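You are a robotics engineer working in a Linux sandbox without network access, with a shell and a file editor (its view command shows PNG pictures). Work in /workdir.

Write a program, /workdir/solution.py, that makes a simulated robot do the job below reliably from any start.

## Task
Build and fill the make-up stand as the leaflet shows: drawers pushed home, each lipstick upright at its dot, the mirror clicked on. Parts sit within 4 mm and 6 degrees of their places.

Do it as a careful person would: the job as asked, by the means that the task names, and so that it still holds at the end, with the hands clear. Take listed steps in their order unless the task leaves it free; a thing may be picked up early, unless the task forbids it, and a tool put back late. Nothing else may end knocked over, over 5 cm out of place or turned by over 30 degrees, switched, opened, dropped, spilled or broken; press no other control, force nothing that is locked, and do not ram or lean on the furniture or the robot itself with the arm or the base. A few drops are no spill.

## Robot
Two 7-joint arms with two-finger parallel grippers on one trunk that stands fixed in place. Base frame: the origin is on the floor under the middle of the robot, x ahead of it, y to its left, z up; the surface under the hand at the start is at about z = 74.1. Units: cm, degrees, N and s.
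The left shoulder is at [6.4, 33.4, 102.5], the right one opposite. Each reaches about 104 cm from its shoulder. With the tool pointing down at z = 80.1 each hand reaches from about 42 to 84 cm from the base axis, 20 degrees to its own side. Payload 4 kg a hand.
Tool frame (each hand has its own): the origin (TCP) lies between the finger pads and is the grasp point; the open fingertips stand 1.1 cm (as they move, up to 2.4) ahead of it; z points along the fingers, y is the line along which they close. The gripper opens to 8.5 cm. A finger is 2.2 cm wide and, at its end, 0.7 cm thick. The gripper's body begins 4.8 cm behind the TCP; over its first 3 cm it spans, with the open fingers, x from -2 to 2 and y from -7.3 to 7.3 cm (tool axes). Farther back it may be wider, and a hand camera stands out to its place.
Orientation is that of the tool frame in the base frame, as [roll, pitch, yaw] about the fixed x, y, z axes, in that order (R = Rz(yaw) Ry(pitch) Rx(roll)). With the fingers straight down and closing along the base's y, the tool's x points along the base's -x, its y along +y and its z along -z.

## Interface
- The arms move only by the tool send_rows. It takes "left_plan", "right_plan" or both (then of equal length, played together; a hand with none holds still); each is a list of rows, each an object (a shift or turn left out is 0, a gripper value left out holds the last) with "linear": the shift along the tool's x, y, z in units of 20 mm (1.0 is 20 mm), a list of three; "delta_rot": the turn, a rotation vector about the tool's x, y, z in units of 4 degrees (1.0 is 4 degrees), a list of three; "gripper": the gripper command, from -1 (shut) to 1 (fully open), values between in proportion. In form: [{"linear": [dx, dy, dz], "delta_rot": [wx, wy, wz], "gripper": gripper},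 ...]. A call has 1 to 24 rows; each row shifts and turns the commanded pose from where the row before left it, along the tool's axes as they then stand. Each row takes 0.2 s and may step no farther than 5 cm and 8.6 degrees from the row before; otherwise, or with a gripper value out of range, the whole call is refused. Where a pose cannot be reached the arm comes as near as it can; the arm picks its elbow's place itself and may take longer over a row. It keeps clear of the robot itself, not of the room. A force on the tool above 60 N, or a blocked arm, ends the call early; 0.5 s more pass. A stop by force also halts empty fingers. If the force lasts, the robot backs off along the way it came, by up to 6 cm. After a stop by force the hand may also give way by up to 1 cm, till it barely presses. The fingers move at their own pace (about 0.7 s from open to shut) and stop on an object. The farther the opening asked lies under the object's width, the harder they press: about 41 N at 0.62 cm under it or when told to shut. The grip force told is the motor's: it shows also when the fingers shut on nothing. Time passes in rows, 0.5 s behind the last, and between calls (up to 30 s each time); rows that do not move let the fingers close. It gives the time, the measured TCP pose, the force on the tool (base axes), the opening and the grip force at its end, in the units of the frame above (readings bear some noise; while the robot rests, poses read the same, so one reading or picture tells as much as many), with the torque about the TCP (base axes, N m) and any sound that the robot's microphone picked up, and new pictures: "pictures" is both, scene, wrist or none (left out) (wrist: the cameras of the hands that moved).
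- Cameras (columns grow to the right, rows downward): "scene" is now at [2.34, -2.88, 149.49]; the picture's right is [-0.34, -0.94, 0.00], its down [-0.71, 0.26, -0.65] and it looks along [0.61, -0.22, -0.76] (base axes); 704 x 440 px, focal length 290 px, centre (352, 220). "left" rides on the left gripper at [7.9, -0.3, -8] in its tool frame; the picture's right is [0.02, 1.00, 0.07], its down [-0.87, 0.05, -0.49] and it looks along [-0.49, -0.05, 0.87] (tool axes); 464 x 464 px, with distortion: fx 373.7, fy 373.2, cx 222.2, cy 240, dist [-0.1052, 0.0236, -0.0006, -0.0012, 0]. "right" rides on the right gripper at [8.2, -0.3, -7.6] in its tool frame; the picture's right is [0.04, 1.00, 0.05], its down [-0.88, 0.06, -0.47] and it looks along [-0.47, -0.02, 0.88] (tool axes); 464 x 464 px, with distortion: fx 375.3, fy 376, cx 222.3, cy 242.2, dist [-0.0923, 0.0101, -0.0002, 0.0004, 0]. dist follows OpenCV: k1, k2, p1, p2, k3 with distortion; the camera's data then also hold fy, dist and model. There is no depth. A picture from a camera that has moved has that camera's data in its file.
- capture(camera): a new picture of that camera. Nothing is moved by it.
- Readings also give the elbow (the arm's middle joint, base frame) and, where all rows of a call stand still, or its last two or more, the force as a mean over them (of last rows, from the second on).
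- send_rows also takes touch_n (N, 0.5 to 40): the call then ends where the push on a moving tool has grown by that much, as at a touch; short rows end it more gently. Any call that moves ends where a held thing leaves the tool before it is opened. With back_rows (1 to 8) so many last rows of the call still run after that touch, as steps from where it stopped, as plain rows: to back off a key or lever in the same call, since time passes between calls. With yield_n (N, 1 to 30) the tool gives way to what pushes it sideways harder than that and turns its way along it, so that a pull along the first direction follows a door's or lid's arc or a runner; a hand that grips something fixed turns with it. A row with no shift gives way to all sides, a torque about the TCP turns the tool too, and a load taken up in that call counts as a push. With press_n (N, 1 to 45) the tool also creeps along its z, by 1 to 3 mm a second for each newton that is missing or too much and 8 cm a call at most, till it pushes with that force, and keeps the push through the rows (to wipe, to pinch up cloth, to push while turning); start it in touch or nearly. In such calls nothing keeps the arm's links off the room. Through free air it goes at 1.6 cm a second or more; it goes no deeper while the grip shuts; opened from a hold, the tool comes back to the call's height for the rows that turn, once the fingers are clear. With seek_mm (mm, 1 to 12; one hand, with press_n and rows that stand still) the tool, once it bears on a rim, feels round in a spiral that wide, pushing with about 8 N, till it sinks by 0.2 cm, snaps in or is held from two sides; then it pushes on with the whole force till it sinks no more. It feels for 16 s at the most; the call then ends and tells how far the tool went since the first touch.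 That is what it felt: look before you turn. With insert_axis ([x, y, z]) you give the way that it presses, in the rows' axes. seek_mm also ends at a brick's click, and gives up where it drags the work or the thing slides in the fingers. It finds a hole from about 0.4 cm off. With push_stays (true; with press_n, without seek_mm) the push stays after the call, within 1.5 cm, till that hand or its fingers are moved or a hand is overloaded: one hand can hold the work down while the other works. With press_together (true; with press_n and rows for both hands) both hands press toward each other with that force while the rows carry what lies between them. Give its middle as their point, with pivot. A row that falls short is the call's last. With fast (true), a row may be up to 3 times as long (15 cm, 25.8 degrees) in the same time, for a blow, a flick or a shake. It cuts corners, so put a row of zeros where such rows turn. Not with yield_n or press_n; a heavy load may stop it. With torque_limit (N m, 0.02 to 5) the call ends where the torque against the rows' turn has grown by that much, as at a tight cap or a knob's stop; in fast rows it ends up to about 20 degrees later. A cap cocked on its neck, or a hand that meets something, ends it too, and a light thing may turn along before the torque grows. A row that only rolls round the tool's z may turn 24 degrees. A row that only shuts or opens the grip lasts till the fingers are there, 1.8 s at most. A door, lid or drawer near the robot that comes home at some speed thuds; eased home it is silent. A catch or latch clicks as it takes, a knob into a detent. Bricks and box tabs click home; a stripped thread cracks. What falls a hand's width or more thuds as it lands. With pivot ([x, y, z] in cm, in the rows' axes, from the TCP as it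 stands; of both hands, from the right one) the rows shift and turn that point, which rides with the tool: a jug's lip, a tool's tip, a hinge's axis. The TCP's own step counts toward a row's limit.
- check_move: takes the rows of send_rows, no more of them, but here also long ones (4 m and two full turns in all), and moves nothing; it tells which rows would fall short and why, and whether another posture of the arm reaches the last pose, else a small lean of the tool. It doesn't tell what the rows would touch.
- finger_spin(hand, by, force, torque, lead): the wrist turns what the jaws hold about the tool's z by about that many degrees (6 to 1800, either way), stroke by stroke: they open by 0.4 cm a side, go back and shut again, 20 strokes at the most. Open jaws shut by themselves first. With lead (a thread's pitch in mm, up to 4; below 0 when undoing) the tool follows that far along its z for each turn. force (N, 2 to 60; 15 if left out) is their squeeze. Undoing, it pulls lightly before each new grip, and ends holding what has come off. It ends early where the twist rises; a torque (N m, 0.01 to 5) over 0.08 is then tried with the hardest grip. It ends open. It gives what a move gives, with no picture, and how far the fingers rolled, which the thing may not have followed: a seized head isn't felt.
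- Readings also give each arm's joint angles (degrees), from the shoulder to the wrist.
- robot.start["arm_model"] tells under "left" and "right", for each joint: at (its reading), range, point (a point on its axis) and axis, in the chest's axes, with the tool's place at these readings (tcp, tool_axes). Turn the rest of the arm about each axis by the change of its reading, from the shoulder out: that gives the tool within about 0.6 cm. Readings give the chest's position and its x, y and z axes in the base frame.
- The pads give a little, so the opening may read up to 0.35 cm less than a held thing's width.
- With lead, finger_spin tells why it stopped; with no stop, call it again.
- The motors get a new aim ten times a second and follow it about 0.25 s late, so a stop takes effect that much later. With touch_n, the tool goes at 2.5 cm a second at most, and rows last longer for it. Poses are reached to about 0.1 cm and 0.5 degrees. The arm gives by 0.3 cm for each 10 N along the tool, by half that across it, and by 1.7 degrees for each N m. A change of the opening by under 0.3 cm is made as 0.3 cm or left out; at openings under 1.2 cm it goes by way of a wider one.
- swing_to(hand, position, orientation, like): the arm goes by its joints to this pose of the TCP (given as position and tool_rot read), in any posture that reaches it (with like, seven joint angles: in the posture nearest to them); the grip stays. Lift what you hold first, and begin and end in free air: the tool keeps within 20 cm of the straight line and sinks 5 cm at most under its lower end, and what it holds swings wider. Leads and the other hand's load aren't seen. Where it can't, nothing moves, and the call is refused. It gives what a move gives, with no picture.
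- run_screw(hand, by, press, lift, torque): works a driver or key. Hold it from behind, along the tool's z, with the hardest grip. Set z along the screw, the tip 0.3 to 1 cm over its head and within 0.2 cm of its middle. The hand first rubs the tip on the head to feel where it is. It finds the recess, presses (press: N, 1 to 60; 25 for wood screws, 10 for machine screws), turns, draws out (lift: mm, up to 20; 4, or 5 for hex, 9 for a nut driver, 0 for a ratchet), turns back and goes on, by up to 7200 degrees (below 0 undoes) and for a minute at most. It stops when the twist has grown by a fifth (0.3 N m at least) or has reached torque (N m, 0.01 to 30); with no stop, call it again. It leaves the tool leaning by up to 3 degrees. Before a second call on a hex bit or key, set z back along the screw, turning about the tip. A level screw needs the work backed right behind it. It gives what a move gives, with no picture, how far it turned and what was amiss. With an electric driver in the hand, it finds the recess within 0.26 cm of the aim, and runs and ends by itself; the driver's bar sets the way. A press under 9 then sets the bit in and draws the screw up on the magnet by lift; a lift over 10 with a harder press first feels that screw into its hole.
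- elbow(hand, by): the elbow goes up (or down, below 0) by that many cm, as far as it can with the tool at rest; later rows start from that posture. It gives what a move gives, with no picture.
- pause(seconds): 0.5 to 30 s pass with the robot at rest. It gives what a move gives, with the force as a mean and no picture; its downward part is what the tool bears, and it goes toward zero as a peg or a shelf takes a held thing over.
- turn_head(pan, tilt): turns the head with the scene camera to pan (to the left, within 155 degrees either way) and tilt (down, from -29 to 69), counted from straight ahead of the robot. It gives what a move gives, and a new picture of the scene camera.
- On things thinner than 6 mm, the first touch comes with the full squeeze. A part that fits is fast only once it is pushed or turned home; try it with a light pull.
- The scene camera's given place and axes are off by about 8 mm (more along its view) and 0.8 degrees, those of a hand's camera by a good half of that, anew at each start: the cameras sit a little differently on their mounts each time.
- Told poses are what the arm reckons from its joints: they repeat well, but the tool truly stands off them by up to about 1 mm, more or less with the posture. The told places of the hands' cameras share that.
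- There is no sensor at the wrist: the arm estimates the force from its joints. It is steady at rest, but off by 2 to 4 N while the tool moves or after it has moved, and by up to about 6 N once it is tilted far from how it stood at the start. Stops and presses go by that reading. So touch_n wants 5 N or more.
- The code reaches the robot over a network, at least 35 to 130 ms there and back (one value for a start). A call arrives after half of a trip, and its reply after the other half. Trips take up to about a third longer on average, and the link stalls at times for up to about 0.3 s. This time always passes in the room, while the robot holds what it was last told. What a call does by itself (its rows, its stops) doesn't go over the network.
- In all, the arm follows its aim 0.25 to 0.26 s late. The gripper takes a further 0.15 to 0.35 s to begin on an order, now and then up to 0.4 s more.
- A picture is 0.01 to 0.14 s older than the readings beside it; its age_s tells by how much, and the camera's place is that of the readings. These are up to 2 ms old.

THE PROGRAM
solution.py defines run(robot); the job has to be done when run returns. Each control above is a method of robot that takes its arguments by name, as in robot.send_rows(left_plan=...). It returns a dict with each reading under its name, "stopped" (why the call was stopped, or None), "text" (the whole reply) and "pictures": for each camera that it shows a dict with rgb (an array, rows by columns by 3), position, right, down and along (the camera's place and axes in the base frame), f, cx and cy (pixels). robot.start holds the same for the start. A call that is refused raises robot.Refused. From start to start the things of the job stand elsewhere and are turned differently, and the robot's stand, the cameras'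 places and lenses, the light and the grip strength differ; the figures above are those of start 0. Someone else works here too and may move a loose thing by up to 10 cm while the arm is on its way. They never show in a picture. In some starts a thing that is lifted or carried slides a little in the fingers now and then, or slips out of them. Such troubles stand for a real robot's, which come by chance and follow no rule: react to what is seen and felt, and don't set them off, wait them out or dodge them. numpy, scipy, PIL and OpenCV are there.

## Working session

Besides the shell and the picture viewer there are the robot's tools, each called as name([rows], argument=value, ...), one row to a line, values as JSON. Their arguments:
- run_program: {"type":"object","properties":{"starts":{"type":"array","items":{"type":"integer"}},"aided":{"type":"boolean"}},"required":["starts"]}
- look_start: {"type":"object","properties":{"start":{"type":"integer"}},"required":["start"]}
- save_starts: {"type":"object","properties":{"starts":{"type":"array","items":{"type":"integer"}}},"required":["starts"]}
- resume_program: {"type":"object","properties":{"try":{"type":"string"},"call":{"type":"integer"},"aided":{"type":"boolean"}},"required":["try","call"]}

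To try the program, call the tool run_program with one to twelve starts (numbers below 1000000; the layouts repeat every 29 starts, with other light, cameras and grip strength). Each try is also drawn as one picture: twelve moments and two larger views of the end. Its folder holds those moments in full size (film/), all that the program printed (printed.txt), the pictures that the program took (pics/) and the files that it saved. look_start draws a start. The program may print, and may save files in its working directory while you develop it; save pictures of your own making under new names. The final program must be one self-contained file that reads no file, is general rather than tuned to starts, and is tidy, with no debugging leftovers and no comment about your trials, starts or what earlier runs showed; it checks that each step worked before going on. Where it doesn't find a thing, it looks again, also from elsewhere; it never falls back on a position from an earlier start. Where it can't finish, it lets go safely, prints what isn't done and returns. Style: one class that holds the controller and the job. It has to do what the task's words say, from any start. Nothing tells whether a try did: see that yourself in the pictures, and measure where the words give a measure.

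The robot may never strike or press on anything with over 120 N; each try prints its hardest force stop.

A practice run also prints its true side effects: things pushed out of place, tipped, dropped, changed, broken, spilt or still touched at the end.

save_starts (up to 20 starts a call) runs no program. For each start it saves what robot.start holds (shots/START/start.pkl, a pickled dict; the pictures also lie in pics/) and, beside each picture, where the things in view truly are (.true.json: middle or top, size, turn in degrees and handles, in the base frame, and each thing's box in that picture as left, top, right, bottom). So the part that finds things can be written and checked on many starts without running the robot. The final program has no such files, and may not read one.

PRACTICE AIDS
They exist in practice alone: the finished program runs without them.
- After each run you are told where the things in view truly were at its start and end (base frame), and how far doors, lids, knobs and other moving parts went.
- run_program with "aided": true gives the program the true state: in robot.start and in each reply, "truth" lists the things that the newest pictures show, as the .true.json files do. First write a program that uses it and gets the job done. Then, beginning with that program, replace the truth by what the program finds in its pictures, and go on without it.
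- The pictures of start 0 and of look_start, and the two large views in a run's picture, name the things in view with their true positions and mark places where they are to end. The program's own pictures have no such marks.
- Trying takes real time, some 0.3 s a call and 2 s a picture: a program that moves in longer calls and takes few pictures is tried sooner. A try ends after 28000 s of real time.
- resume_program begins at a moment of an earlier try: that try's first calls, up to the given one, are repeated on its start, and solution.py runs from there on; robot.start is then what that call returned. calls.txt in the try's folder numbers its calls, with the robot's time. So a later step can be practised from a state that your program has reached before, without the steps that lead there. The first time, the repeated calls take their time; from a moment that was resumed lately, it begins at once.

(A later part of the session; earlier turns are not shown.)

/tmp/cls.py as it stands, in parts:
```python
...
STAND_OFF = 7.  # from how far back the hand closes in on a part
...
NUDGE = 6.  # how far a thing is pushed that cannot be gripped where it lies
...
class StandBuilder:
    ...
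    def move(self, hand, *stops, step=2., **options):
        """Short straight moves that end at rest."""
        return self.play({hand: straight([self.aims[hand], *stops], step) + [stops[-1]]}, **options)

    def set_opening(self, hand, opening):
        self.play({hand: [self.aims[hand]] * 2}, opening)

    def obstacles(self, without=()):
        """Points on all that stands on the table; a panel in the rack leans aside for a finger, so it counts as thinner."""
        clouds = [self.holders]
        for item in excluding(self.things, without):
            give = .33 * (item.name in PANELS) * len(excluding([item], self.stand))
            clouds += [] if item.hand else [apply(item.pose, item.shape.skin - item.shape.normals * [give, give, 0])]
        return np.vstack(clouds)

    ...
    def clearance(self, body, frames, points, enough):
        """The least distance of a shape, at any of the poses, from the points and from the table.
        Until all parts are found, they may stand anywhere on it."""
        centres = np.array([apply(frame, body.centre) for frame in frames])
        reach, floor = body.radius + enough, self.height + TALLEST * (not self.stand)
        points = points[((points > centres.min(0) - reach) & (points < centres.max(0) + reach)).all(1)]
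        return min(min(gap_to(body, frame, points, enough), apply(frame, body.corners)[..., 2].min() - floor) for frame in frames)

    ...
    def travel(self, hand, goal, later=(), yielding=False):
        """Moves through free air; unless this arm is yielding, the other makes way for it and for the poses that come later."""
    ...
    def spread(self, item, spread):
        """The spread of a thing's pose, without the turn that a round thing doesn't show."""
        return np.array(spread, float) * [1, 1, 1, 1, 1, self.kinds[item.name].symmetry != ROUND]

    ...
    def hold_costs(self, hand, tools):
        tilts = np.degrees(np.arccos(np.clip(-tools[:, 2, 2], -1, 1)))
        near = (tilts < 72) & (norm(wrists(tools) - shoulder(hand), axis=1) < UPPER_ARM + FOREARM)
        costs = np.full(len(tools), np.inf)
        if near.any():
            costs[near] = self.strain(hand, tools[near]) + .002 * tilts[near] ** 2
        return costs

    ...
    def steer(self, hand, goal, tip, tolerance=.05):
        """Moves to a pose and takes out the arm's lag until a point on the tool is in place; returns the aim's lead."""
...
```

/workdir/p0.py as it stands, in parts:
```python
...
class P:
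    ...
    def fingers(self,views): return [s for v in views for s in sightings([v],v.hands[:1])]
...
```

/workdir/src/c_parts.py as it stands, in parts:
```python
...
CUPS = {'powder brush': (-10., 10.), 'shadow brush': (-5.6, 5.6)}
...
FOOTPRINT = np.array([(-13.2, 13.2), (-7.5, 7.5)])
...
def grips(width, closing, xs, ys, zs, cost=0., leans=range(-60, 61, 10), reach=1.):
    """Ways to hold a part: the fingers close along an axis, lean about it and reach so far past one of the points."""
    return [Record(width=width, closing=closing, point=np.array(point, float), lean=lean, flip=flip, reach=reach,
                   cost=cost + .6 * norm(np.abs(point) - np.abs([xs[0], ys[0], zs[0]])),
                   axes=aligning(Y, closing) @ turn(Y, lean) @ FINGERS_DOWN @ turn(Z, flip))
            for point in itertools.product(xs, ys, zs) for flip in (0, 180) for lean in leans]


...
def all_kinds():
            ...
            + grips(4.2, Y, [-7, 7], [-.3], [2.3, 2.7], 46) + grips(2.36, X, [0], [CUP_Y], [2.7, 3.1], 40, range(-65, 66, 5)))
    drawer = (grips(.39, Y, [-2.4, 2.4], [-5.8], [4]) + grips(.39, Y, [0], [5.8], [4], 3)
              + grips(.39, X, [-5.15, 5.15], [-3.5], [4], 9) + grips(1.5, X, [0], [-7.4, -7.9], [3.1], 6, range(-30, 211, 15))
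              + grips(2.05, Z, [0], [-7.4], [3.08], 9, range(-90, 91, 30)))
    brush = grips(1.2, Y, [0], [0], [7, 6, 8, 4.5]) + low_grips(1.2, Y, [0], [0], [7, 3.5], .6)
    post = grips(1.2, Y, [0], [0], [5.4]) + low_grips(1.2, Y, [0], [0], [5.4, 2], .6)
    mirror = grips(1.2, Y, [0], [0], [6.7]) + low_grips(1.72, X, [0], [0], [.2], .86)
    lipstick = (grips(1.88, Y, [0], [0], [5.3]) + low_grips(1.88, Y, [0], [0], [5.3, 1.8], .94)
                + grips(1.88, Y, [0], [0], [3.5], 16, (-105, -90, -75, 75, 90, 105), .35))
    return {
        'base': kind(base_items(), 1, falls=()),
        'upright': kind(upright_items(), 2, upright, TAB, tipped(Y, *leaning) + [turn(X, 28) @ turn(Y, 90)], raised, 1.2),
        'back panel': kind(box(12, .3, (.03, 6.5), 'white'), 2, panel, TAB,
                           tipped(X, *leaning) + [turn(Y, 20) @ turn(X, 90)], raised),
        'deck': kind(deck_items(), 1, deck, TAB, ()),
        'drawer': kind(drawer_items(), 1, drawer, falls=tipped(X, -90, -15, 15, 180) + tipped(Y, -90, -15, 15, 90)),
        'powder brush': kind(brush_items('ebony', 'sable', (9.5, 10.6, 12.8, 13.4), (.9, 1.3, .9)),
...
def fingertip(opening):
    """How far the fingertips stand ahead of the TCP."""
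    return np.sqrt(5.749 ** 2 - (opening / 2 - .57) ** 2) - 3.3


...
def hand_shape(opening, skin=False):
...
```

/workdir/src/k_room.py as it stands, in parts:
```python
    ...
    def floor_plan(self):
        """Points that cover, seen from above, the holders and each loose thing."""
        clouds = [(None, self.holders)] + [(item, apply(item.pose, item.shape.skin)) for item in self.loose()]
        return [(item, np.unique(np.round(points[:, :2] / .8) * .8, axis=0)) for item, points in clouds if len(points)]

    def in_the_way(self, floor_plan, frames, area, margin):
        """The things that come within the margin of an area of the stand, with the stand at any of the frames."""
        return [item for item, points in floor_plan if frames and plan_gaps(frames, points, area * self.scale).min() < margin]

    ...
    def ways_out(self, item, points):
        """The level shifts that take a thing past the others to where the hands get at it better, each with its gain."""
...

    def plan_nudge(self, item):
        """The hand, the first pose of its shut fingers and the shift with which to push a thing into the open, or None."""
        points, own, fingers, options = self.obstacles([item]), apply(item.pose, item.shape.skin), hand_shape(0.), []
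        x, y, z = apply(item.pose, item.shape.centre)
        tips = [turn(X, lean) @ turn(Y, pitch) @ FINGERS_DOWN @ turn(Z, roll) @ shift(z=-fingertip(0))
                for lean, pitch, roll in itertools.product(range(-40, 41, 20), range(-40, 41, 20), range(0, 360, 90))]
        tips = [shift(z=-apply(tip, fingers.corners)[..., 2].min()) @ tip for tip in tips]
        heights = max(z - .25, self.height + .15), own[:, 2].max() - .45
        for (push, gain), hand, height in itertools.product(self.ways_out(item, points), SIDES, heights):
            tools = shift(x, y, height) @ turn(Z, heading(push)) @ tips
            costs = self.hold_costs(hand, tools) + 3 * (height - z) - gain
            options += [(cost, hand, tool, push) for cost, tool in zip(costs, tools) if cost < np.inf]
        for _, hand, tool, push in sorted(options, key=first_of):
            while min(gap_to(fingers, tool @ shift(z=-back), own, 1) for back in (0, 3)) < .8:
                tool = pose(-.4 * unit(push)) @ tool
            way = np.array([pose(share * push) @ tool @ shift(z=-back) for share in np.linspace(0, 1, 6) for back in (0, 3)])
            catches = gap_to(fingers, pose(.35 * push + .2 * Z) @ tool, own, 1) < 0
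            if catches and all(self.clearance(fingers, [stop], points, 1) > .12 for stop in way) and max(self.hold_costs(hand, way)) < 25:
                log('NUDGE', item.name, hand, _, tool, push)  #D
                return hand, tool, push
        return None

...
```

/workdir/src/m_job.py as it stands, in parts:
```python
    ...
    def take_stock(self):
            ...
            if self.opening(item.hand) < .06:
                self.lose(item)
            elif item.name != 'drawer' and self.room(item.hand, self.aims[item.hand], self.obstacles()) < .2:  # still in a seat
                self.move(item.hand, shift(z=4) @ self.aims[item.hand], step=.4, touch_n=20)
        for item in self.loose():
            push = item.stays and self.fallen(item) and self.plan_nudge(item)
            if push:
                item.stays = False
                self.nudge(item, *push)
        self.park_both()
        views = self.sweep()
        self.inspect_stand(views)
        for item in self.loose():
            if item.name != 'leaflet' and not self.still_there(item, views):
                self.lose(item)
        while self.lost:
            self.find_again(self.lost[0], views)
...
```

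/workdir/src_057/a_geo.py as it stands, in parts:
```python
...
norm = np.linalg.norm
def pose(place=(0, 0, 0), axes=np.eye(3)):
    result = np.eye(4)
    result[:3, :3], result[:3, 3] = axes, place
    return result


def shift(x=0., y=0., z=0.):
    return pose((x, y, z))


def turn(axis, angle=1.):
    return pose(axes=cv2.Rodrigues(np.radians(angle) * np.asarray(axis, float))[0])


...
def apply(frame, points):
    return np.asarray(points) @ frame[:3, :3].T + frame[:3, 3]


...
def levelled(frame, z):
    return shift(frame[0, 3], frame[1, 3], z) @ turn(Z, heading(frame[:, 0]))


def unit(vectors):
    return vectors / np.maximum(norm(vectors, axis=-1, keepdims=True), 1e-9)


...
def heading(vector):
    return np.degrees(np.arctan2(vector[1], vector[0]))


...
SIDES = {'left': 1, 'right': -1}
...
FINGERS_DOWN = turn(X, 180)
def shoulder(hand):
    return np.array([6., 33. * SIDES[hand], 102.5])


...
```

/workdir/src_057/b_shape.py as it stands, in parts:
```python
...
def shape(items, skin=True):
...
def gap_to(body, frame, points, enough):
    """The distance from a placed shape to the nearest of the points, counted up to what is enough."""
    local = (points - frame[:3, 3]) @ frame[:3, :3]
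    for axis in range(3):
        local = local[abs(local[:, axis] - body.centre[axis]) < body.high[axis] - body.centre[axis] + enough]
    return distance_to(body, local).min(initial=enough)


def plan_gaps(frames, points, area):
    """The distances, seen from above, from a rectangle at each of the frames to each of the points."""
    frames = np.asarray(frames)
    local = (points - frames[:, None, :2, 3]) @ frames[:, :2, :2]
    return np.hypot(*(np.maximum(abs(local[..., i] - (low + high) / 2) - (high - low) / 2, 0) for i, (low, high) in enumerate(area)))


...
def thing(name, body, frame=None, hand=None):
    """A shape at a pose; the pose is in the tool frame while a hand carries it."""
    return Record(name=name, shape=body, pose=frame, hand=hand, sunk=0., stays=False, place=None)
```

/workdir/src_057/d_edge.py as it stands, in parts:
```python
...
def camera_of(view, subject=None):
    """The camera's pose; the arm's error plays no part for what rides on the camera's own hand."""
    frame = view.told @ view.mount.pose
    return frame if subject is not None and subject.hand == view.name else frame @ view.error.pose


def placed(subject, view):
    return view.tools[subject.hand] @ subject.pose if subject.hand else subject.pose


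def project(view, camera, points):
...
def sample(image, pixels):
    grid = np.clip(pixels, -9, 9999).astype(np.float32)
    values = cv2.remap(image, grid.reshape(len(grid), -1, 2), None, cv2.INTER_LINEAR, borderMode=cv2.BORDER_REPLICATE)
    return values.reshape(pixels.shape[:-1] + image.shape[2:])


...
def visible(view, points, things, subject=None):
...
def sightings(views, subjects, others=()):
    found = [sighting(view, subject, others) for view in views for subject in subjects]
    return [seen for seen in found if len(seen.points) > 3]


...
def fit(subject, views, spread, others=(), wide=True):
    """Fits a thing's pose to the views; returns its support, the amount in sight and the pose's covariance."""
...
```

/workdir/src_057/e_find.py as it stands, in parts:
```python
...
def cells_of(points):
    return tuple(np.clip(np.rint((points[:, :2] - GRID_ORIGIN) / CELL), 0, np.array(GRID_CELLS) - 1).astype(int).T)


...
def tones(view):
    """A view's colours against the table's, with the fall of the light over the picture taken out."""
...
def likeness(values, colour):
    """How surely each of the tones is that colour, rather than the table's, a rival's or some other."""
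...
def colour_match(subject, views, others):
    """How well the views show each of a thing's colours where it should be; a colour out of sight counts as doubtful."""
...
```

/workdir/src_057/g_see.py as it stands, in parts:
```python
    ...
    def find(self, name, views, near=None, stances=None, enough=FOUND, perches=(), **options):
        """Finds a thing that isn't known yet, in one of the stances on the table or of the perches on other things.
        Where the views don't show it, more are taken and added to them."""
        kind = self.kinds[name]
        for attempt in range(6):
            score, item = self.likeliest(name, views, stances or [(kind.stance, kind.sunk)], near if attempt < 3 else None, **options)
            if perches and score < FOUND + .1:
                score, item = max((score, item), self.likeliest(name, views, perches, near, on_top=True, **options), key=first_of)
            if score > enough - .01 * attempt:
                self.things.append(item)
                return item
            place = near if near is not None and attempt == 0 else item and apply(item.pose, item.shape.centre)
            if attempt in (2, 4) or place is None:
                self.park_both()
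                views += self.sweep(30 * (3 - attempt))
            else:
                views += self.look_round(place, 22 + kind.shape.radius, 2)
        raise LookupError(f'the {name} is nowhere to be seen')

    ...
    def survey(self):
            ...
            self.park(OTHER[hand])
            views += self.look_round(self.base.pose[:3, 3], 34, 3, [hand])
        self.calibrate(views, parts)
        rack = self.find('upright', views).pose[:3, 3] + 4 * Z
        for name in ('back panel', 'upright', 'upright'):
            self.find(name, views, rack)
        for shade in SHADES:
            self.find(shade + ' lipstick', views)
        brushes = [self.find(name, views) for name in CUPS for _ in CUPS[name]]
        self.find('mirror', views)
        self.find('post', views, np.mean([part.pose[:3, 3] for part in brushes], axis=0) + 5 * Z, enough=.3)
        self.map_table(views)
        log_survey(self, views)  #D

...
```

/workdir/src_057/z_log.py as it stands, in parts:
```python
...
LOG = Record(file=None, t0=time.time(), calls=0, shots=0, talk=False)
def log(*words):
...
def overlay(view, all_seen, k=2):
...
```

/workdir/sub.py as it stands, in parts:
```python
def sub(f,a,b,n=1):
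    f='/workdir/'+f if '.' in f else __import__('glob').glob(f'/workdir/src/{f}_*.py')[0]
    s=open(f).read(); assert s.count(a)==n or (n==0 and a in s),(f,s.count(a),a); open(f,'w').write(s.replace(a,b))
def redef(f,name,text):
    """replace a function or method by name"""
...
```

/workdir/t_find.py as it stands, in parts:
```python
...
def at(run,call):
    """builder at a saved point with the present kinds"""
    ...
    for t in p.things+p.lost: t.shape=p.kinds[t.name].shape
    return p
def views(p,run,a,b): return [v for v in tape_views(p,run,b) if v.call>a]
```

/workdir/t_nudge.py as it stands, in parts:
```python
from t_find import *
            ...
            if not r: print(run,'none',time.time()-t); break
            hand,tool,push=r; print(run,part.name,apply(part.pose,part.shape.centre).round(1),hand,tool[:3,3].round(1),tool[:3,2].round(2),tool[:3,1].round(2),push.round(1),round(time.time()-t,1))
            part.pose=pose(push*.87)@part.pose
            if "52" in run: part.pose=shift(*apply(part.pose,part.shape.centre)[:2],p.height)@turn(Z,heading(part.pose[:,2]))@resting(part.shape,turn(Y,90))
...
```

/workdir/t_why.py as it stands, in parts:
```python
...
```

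```bash
cd /workdir && sed -n 1,18p src/e_find.py; sed -n 54,82p src/e_find.py; sed -n 161,176p src/e_find.py; cat > t_b.py <<'EOF'
from t_find import *
LOG.talk=True
run='058_start155'; p=at(run,118); V=views(p,run,0,118); print(len(V),[t.name for t in p.things][-3:])
def ev(V,xy,name='powder brush'):
    t=thing(name,p.kinds[name].shape,shift(*xy,p.height)@p.kinds[name].stance); t.sunk=2.3
    r=fit(t,V,p.spread(t,[.3,.3,.15,.5,.5,0]),p.things); print(xy,t.pose[:3,3].round(2),t.pose[:3,2].round(3),round(r.support,2),round(r.amount),round(colour_match(t,V,p.things),2)); return t
V0=[v for v in V if v.call<=48]
for W in (V0,V):
    t=ev(W,(44.15,-44.36))
ims=[]
for v in V0+V[-4:]:
    c=project(v,camera_of(v),apply(t.pose,[[0,0,7.]]))[0]
    if 0<c[0]<464 and 0<c[1]<464:
        im=overlay(v,sightings([v],[t],p.things)); ims.append(cv2.getRectSubPix(im,(300,300),tuple(2*c)))
ims+=[ims[0]*0]*(-len(ims)%5); cv2.imwrite('v/a.jpg',np.vstack([np.hstack(ims[i:i+5]) for i in range(0,len(ims),5)]))
EOF
python t_b.py
```

```text
# ---------------------------------------------------------------- finding things by their colours
# A colour is told against the table's: log ratios of red to green and of green to blue, and log brightness.

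COLOURS = {  # name: (middle, spread)
    'table': ((0, 0, -.1), (.07, .08, .25)), 'white': ((.03, .05, .45), (.08, .1, .17)),
    'dark': ((.28, .22, -.6), (.13, .12, .35)), 'pale': ((.2, .45, .42), (.12, .14, .2)),
    'wood': ((.25, .52, 0), (.14, .22, .5)), 'brass': ((.25, .62, -.3), (.15, .27, .5)),
    'gleam': ((.26, .7, -.3), (.15, .27, .5)), 'ebony': ((.19, .15, -1.22), (.14, .15, .3)),
    'pink': ((.42, .01, .15), (.14, .09, .35)), 'sable': ((.3, .23, -.26), (.1, .1, .3)),
    'cream': ((.14, .21, .22), (.1, .1, .3)), 'teal': ((-.62, .02, -.6), (.3, .14, .35)),
    'ruby': ((1.05, -.04, -.05), (.33, .33, .35)), 'rose': ((.48, -.17, .18), (.14, .1, .35)),
    'coral': ((.59, .46, .27), (.15, .24, .3)), 'plum': ((.49, -.57, -.32), (.2, .2, .35)),
    'cocoa': ((.39, .25, -.47), (.14, .13, .3)), 'onyx': ((.04, .02, -1.15), (.14, .14, .3))}
CELL = .4
GRID_ORIGIN, GRID_CELLS = np.array([20., -90.]), (248, 464)

def tones(view):
    """A view's colours against the table's, with the fall of the light over the picture taken out."""
    if view.tones is None:
        red, green, blue = cv2.split(np.log(view.smooth + 4) - view.mount.table.astype(np.float32))
        level = np.maximum(np.maximum(red, green), blue)
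        bare = (np.hypot(red - green, green - blue) < .1) * (abs(level) < .8) * uncovered(view, [])
        sums = cv2.GaussianBlur(cv2.resize(np.dstack([bare * level, bare]), (29, 29), interpolation=cv2.INTER_AREA), (0, 0), 3)
        level -= cv2.resize(sums[..., 0] / (sums[..., 1] + .03), level.shape[::-1])
        view.tones = np.dstack([red - green, green - blue, level])
    return view.tones


def likeness(values, colour):
    """How surely each of the tones is that colour, rather than the table's, a rival's or some other."""
    def closeness(name):
        middle, spread = np.float32(COLOURS[name])
        return np.exp(-.5 * np.minimum((values - middle) ** 2 @ spread ** -2, 50))

    rivals = SHADES if colour in SHADES else ('gleam', 'dark') if colour == 'gleam' else (colour,)
    return closeness(colour) / (sum(map(closeness, rivals)) + closeness('table') + .02)


def showing(view, look):
    """How surely each pixel shows a colour, or is near an edge."""
    if look != 'edge':
        return likeness(tones(view), look)
    contrast = norm(cv2.morphologyEx(view.smooth, cv2.MORPH_GRADIENT, np.ones((5, 5))), axis=2)
    return contrast ** 2 / (contrast ** 2 + 35 ** 2)

def colour_match(subject, views, others):
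    """How well the views show each of a thing's colours where it should be; a colour out of sight counts as doubtful."""
    body = subject.shape
    _, labels, counts = np.unique(body.colours, return_inverse=True, return_counts=True)
    picks = np.flatnonzero(~np.isin(body.colours, ('', 'white')) & (body.skin[:, 2] >= subject.sunk)
                           & (np.random.default_rng(0).random(len(labels)) < 250 / counts[labels]))
    found = {colour: [.2] for colour in body.colours[picks]}
    for view in views if found else ():
        frame, camera = placed(subject, view), camera_of(view, subject)
        points = apply(frame, body.skin[picks])
        seen = (body.normals[picks] @ frame[:3, :3].T * unit(camera[:3, 3] - points)).sum(1) > .3
        seen &= visible(view, points, [subject] + excluding(others, [subject]), subject)
        for colour in set(body.colours[picks][seen]):
            pixels = project(view, camera, points[seen & (body.colours[picks] == colour)])
            found[colour].extend(likeness(sample(tones(view), pixels), colour))
    return np.prod([np.mean(values) ** (1 / len(found)) for values in found.values()]) if found else .72
52 ['cocoa lipstick', 'onyx lipstick', 'powder brush']
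(44.15, -44.36) [ 44.17 -44.38  75.24] [-0. -0.  1.] 0.7 31 0.32
(44.15, -44.36) [ 44.13 -44.37  75.18] [0. 0. 1.] 0.65 306 0.56
```

View /workdir/v/a.jpg

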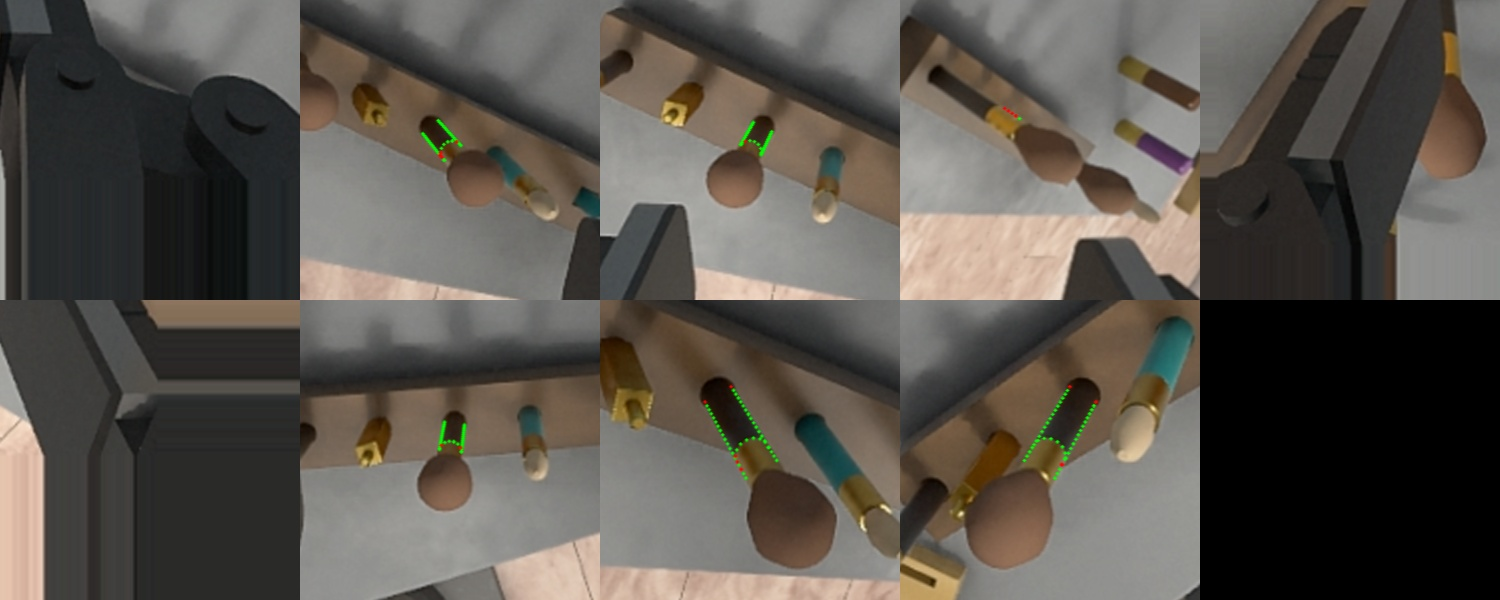

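```bash
cd /workdir && cat >> t_b.py <<'EOF'
body=t.shape
for v in V:
    frame,camera=placed(t,v),camera_of(v,t); pts=apply(frame,body.skin)
    seen=((body.normals@frame[:3,:3].T*unit(camera[:3,3]-pts)).sum(1)>.3)&visible(v,pts,[t]+p.things,t)&(body.skin[:,2]>2.3)
    if seen.sum()>20:
        print(v.call,*[f"{c} {len(T)} {np.median(T,0).round(2)} {likeness(T,c).mean():.2f} |" for c in ('ebony','brass','sable') if (seen&(body.colours==c)).any() for T in [sample(tones(v),project(v,camera,pts[seen&(body.colours==c)]))]])
EOF
python t_b.py | tail -18; grep -h "likeliest powder" runs/05[0-8]*/log.txt | awk '{print $6}' | sort -n | awk '{a[NR]=$1} END {for(i=1;i<=NR;i+=int(NR/20)) printf "%s ",a[i]; print NR}'
```

```text
52 ['cocoa lipstick', 'onyx lipstick', 'powder brush']
(44.15, -44.36) [ 44.17 -44.38  75.24] [-0. -0.  1.] 0.7 31 0.32
(44.15, -44.36) [ 44.13 -44.37  75.18] [0. 0. 1.] 0.65 306 0.56
19 ebony 9 [ 0.51  0.63 -1.23] 0.16 | brass 3 [ 0.56  1.23 -0.45] 0.36 | sable 26 [ 0.35  0.28 -0.32] 0.80 |
27 ebony 3 [ 0.19  0.45 -0.09] 0.01 | sable 40 [ 0.29  0.26 -0.26] 0.70 |
56 ebony 27 [0.17 0.55 0.07] 0.00 | brass 12 [0.18 0.42 0.2 ] 0.88 | sable 41 [ 0.34  0.29 -0.16] 0.85 |
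57 ebony 27 [0.17 0.52 0.07] 0.00 | brass 12 [0.18 0.44 0.2 ] 0.88 | sable 41 [ 0.34  0.29 -0.16] 0.85 |
61 ebony 8 [ 0.39  0.45 -1.2 ] 0.57 | brass 3 [ 0.32  0.68 -0.44] 0.97 | sable 22 [ 0.34  0.28 -0.55] 0.66 |
78 ebony 9 [ 0.49  0.62 -1.23] 0.05 | brass 3 [ 0.53  1.24 -0.39] 0.51 | sable 25 [ 0.34  0.28 -0.27] 0.80 |
84 ebony 18 [ 0.43  0.47 -1.12] 0.44 | brass 6 [ 0.37  0.8  -0.25] 0.65 | sable 30 [ 0.35  0.29 -0.14] 0.85 |
88 ebony 21 [0.16 0.27 0.16] 0.16 | brass 12 [ 0.21  0.62 -0.18] 0.92 | sable 40 [ 0.35  0.29 -0.23] 0.82 |
108 ebony 3 [ 0.45  0.54 -1.03] 0.24 | brass 3 [ 0.55  1.04 -0.46] 0.53 | sable 18 [ 0.36  0.28 -0.43] 0.71 |
111 ebony 7 [ 0.37  0.37 -1.14] 0.76 | brass 3 [ 0.37  0.67 -0.43] 0.97 | sable 19 [ 0.35  0.28 -0.39] 0.71 |
114 ebony 18 [ 0.4   0.41 -1.54] 0.54 | brass 8 [ 0.32  0.75 -0.43] 0.73 | sable 38 [ 0.35  0.27 -0.58] 0.72 |
118 ebony 18 [ 0.27  0.27 -1.3 ] 0.81 | brass 8 [ 0.25  0.67 -0.4 ] 0.90 | sable 36 [ 0.33  0.28 -0.16] 0.73 |
0.16 0.23 0.24 0.29 0.36 0.43 0.45 0.48 0.50 0.52 0.54 0.54 0.55 0.56 0.57 0.58 0.59 0.60 0.61 0.62 0.63 0.66 109
```

```bash
cd /workdir && cat > e17.py <<'EOF'
from sub import *
sub('e',"'ebony': ((.19, .15, -1.22), (.14, .15, .3))","'ebony': ((.24, .23, -1.22), (.18, .22, .3))")
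sub('g',"enough - .01 * attempt","enough - .016 * attempt")
sub('g',"for name in CUPS for _ in CUPS[name]]","for name in reversed(CUPS) for _ in CUPS[name]]")
redef('k','plan_nudge','''
    def ways_off(self, item):
        """The level shifts that take the stand away from a thing that lies beside it, each with its gain."""
        def merit(frame):
            stretch = max(abs(norm((frame[:3, 3] - shoulder(hand))[:2]) - 60) for hand in SIDES)
            return 6 * np.minimum(plan_gaps([frame], outline, FOOTPRINT * self.scale), 5).mean() - max(stretch - 5, 0)

        start, outline = levelled(self.base.pose, self.height), apply(item.pose, item.shape.skin)[:, :2]
        corners = .9 * self.base.shape.corners.reshape(-1, 3)
        for bearing in range(0, 360, 90):
            push = 1.4 * NUDGE * (start @ turn(Z, bearing))[:3, 0]
            way = [pose(share * push) @ start for share in (.4, 1)]
            gain = merit(way[-1]) - merit(start) - 8
            if gain > 0 and self.margins[cells_of(apply(way[-1], corners))].all() and not self.in_the_way(self.floor_plan(), way, FOOTPRINT, .5):
                yield push, gain

    def plan_nudge(self, item):
        """How to get a thing into the open: what to push, it or the stand, the hand, the first pose of its shut fingers and
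        the shift; None if there is no way."""
        fingers, (x, y, z), options = hand_shape(0.), apply(item.pose, item.shape.centre), []
        tips = [turn(X, lean) @ turn(Y, pitch) @ FINGERS_DOWN @ turn(Z, roll) @ shift(z=-fingertip(0))
                for lean, pitch, roll in itertools.product(range(-40, 41, 20), range(-40, 41, 20), range(0, 360, 90))]
        tips = [shift(z=-apply(tip, fingers.corners)[..., 2].min()) @ tip for tip in tips]
        pokes = [([item], (x, y, height), push, gain - 3 * (height - z)) for push, gain in self.ways_out(item, self.obstacles([item]))
                 for height in (max(z - .25, self.height + .15), apply(item.pose, item.shape.skin)[:, 2].max() - .45)]
        pokes += [(self.stand, self.base.pose[:3, 3] + height * Z, push, gain) for push, gain in self.ways_off(item) for height in (.5, 2.4)]
        for (moved, aim, push, gain), hand in itertools.product(pokes, SIDES):
            tools = pose(aim) @ turn(Z, heading(push)) @ tips
            options += [(cost - gain, moved, hand, tool, push) for cost, tool in zip(self.hold_costs(hand, tools), tools) if cost < np.inf]
        for _, moved, hand, tool, push in sorted(options, key=first_of):
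            points, own = self.obstacles(moved), np.vstack([apply(part.pose, part.shape.skin) for part in moved])
            while min(gap_to(fingers, tool @ shift(z=-back), own, 1) for back in (0, 3)) < .8:
                tool = pose(-.4 * unit(push)) @ tool
            way = np.array([pose(share * push) @ tool @ shift(z=-back) for share in np.linspace(0, 1, 6) for back in (0, 3)])
            catches = gap_to(fingers, pose(2.1 * unit(push) + .2 * Z) @ tool, own, 1) < 0
            by_the_tip = gap_to(fingers, pose(1.8 * unit(push)) @ tool, own[own[:, 2] > tool[2, 3]], 1) > 0
            if (catches and by_the_tip and max(self.hold_costs(hand, way)) < 25
                    and all(self.clearance(fingers, [stop], points, 1) > .12 for stop in way)):
                log('NUDGE', moved[0].name, hand, _, tool, push)  #D
                return moved, hand, tool, push
        return None
''')
redef('k','nudge','''
    def nudge(self, moved, hand, tool, push):
        self.set_opening(hand, 0)
        self.travel(hand, tool @ shift(z=-STAND_OFF), [tool, pose(push) @ tool])
        lead = self.steer(hand, tool @ shift(z=-2), 2 * Z, .1)
        self.move(hand, tool @ lead, step=.4, touch_n=9)
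        self.move(hand, pose(push) @ self.aims[hand], step=.4, touch_n=25 if moved is self.stand else 9)
        for item in moved:
            item.pose = pose((self.tool(hand) - tool)[:3, 3] * [.87, .87, 0]) @ item.pose
        self.move(hand, pose(-.1 * push) @ self.aims[hand], pose(-.1 * push) @ self.aims[hand] @ shift(z=-STAND_OFF))
''')
sub('m','self.nudge(item, *push)','self.nudge(*push)')
sub('c',"""                + grips(1.88, Y, [0], [0], [3.5], 16,""","""                + grips(7.1, Z, [0, -.4, .4], [0], [3.55], 24, [0], .3) + grips(1.88, Y, [0], [0], [3.5], 16,""")
sub('t_nudge.py',"hand,tool,push=r;","moved,hand,tool,push=r;")
sub('t_nudge.py',"            part.pose=pose(push*.87)@part.pose","            for q in moved: q.pose=pose(push*.87)@q.pose")
EOF
grep -q ways_off src/k_room.py || python e17.py; python build.py; ls -d runs/04*start5[24]; grep -h "no hand" runs/04*start5[24]/log.txt | head -5 | cut -c1-100; time python t_nudge.py 058_start155:1160:post 058_start155:1212:post 2>&1 | tail -22 | cut -c1-200
```

```text
2582 lines
runs/045_start52
runs/045_start54
runs/049_start52
234 491s MISHAP no hand can put the upright aside work>advance>plan_step>plan_aside
271 535s MISHAP no hand can bring the upright to its place work>advance>plan_step
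312 580s MISHAP no hand can bring the upright to its place work>advance>plan_step
605 1079s MISHAP no hand can put the plum lipstick aside work>advance>plan_step>plan_aside
643 1131s MISHAP no hand can bring the plum lipstick to its place work>advance>plan_step
0 42s NUDGE base right -9.55 [47.96 -29.02 79.79 -180 40 -116.5] [3.75 7.52 0]
058_start155 post [ 51.8 -29.3  75.6] right [ 48.  -29.   79.8] [ 0.29  0.58 -0.77] [-0.89  0.45 -0.  ] [3.7 7.5 0. ] 41.4
   plan right [0.  0.  5.4] right 40
0 76s NUDGE base right -11.10 [49 -29.57 79.65 132.4 29.5 -144.8] [3.75 7.52 0]
058_start155 post [ 47.2 -27.1  75.6] right [ 49.  -29.6  79.6] [-0.15  0.79 -0.59] [-0.69  0.34  0.64] [3.7 7.5 0. ] 32.6
   plan right [0.  0.  5.4] right 39
real	1m17.534s
user	1m2.766s
sys	0m14.890s
```

```bash
cd /workdir && python t_nudge.py 045_start52:234:upright 2>&1 | tail -6 | cut -c1-200; python t_why.py 045_start54:605:plum | cut -c1-250; echo /workdir/runs/058_start155/state_1160.pkl > resume.txt; python build.py recover
```

```text
045_start52 none 1.491994857788086
045_start54 plum lipstick centre [60.1 15.2 82.8] up [-0.    1.    0.04] table 74.17
{(('left', np.float64(1.8)), 'reach'): 226, (('left', np.float64(6.8)), 'reach'): 48, (('right', np.float64(1.8)), 'reach'): 113, (('right', np.float64(6.8)), 'reach'): 18}
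2629 lines
```

resume_program(try="058_start155", call=1160)

```text
start 155: the program ran to its end; ended at 1979 s after 80 calls; force stops 0; side effects: none; picture: runs/059_start155/film.png
truly, at the start (base frame, cm): make-up stand base middle [56.7, -22.3, 75.5], turned -174.0 degrees; upright panel middle [69.8, 20.1, 78.8], turned 79.0 degrees; upright panel middle [69.9, 15.9, 78.8], turned 77.0 degrees; upright panel middle [68.4, 10.7, 78.8], turned 79.0 degrees; white back panel middle [70.7, 23.9, 78.0], turned 169.0 degrees; pink drawer middle [50.5, -0.4, 77.5], turned -47.0 degrees; pink drawer middle [68.9, -4.3, 77.5], turned -85.0 degrees; top deck middle [77.1, -53.7, 76.6], turned 96.0 degrees; ruby lipstick middle [58.5, -54.7, 78.3], turned -99.0 degrees; rose lipstick middle [61.1, -37.3, 78.3], turned 75.0 degrees; coral lipstick middle [71.7, -34.2, 78.3], turned 169.0 degrees; plum lipstick middle [39.2, -67.9, 78.3], turned -66.0 degrees; cocoa lipstick middle [45.9, -63.7, 78.3], turned -172.0 degrees; onyx lipstick middle [59.5, -45.2, 78.3], turned -160.0 degrees; black powder brush middle [47.7, -36.5, 81.7], turned 42.0 degrees; teal shadow brush middle [42.4, -48.3, 80.9], turned -76.0 degrees
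truly, at the end (base frame, cm): make-up stand base middle [55.5, -13.7, 75.5], turned 154.0 degrees; upright panel middle [55.4, -13.8, 79.0], turned -26.0 degrees; upright panel middle [45.3, -8.8, 79.0], turned -25.0 degrees; white back panel middle [52.6, -19.7, 78.5], turned 154.0 degrees; pink drawer middle [50.8, -10.4, 78.8], turned 154.0 degrees; pink drawer middle [60.9, -15.4, 78.8], turned 154.0 degrees; top deck middle [55.2, -14.2, 83.6], turned 154.0 degrees; ruby lipstick middle [63.1, -17.7, 86.5], turned -64.0 degrees; rose lipstick middle [60.0, -16.2, 86.5], turned 19.0 degrees; coral lipstick middle [56.9, -14.7, 86.5], turned 173.0 degrees; plum lipstick middle [53.8, -13.1, 86.5], turned -33.0 degrees; cocoa lipstick middle [50.7, -11.7, 86.5], turned -126.0 degrees; onyx lipstick middle [47.6, -10.1, 86.5], turned -126.0 degrees; black powder brush middle [44.6, -14.1, 89.1], turned 67.0 degrees; teal shadow brush middle [48.4, -15.9, 88.3], turned -59.0 degrees; teal shadow brush middle [58.0, -20.7, 88.3], turned -162.0 degrees
Mishap: resumed.
elf.stand) > n: raise EOFError('recovered')
                            ^^^^^^^^^^^^^^^^^^^^^^^^^^^
EOFError: recovered

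calls 1240 real 153
```

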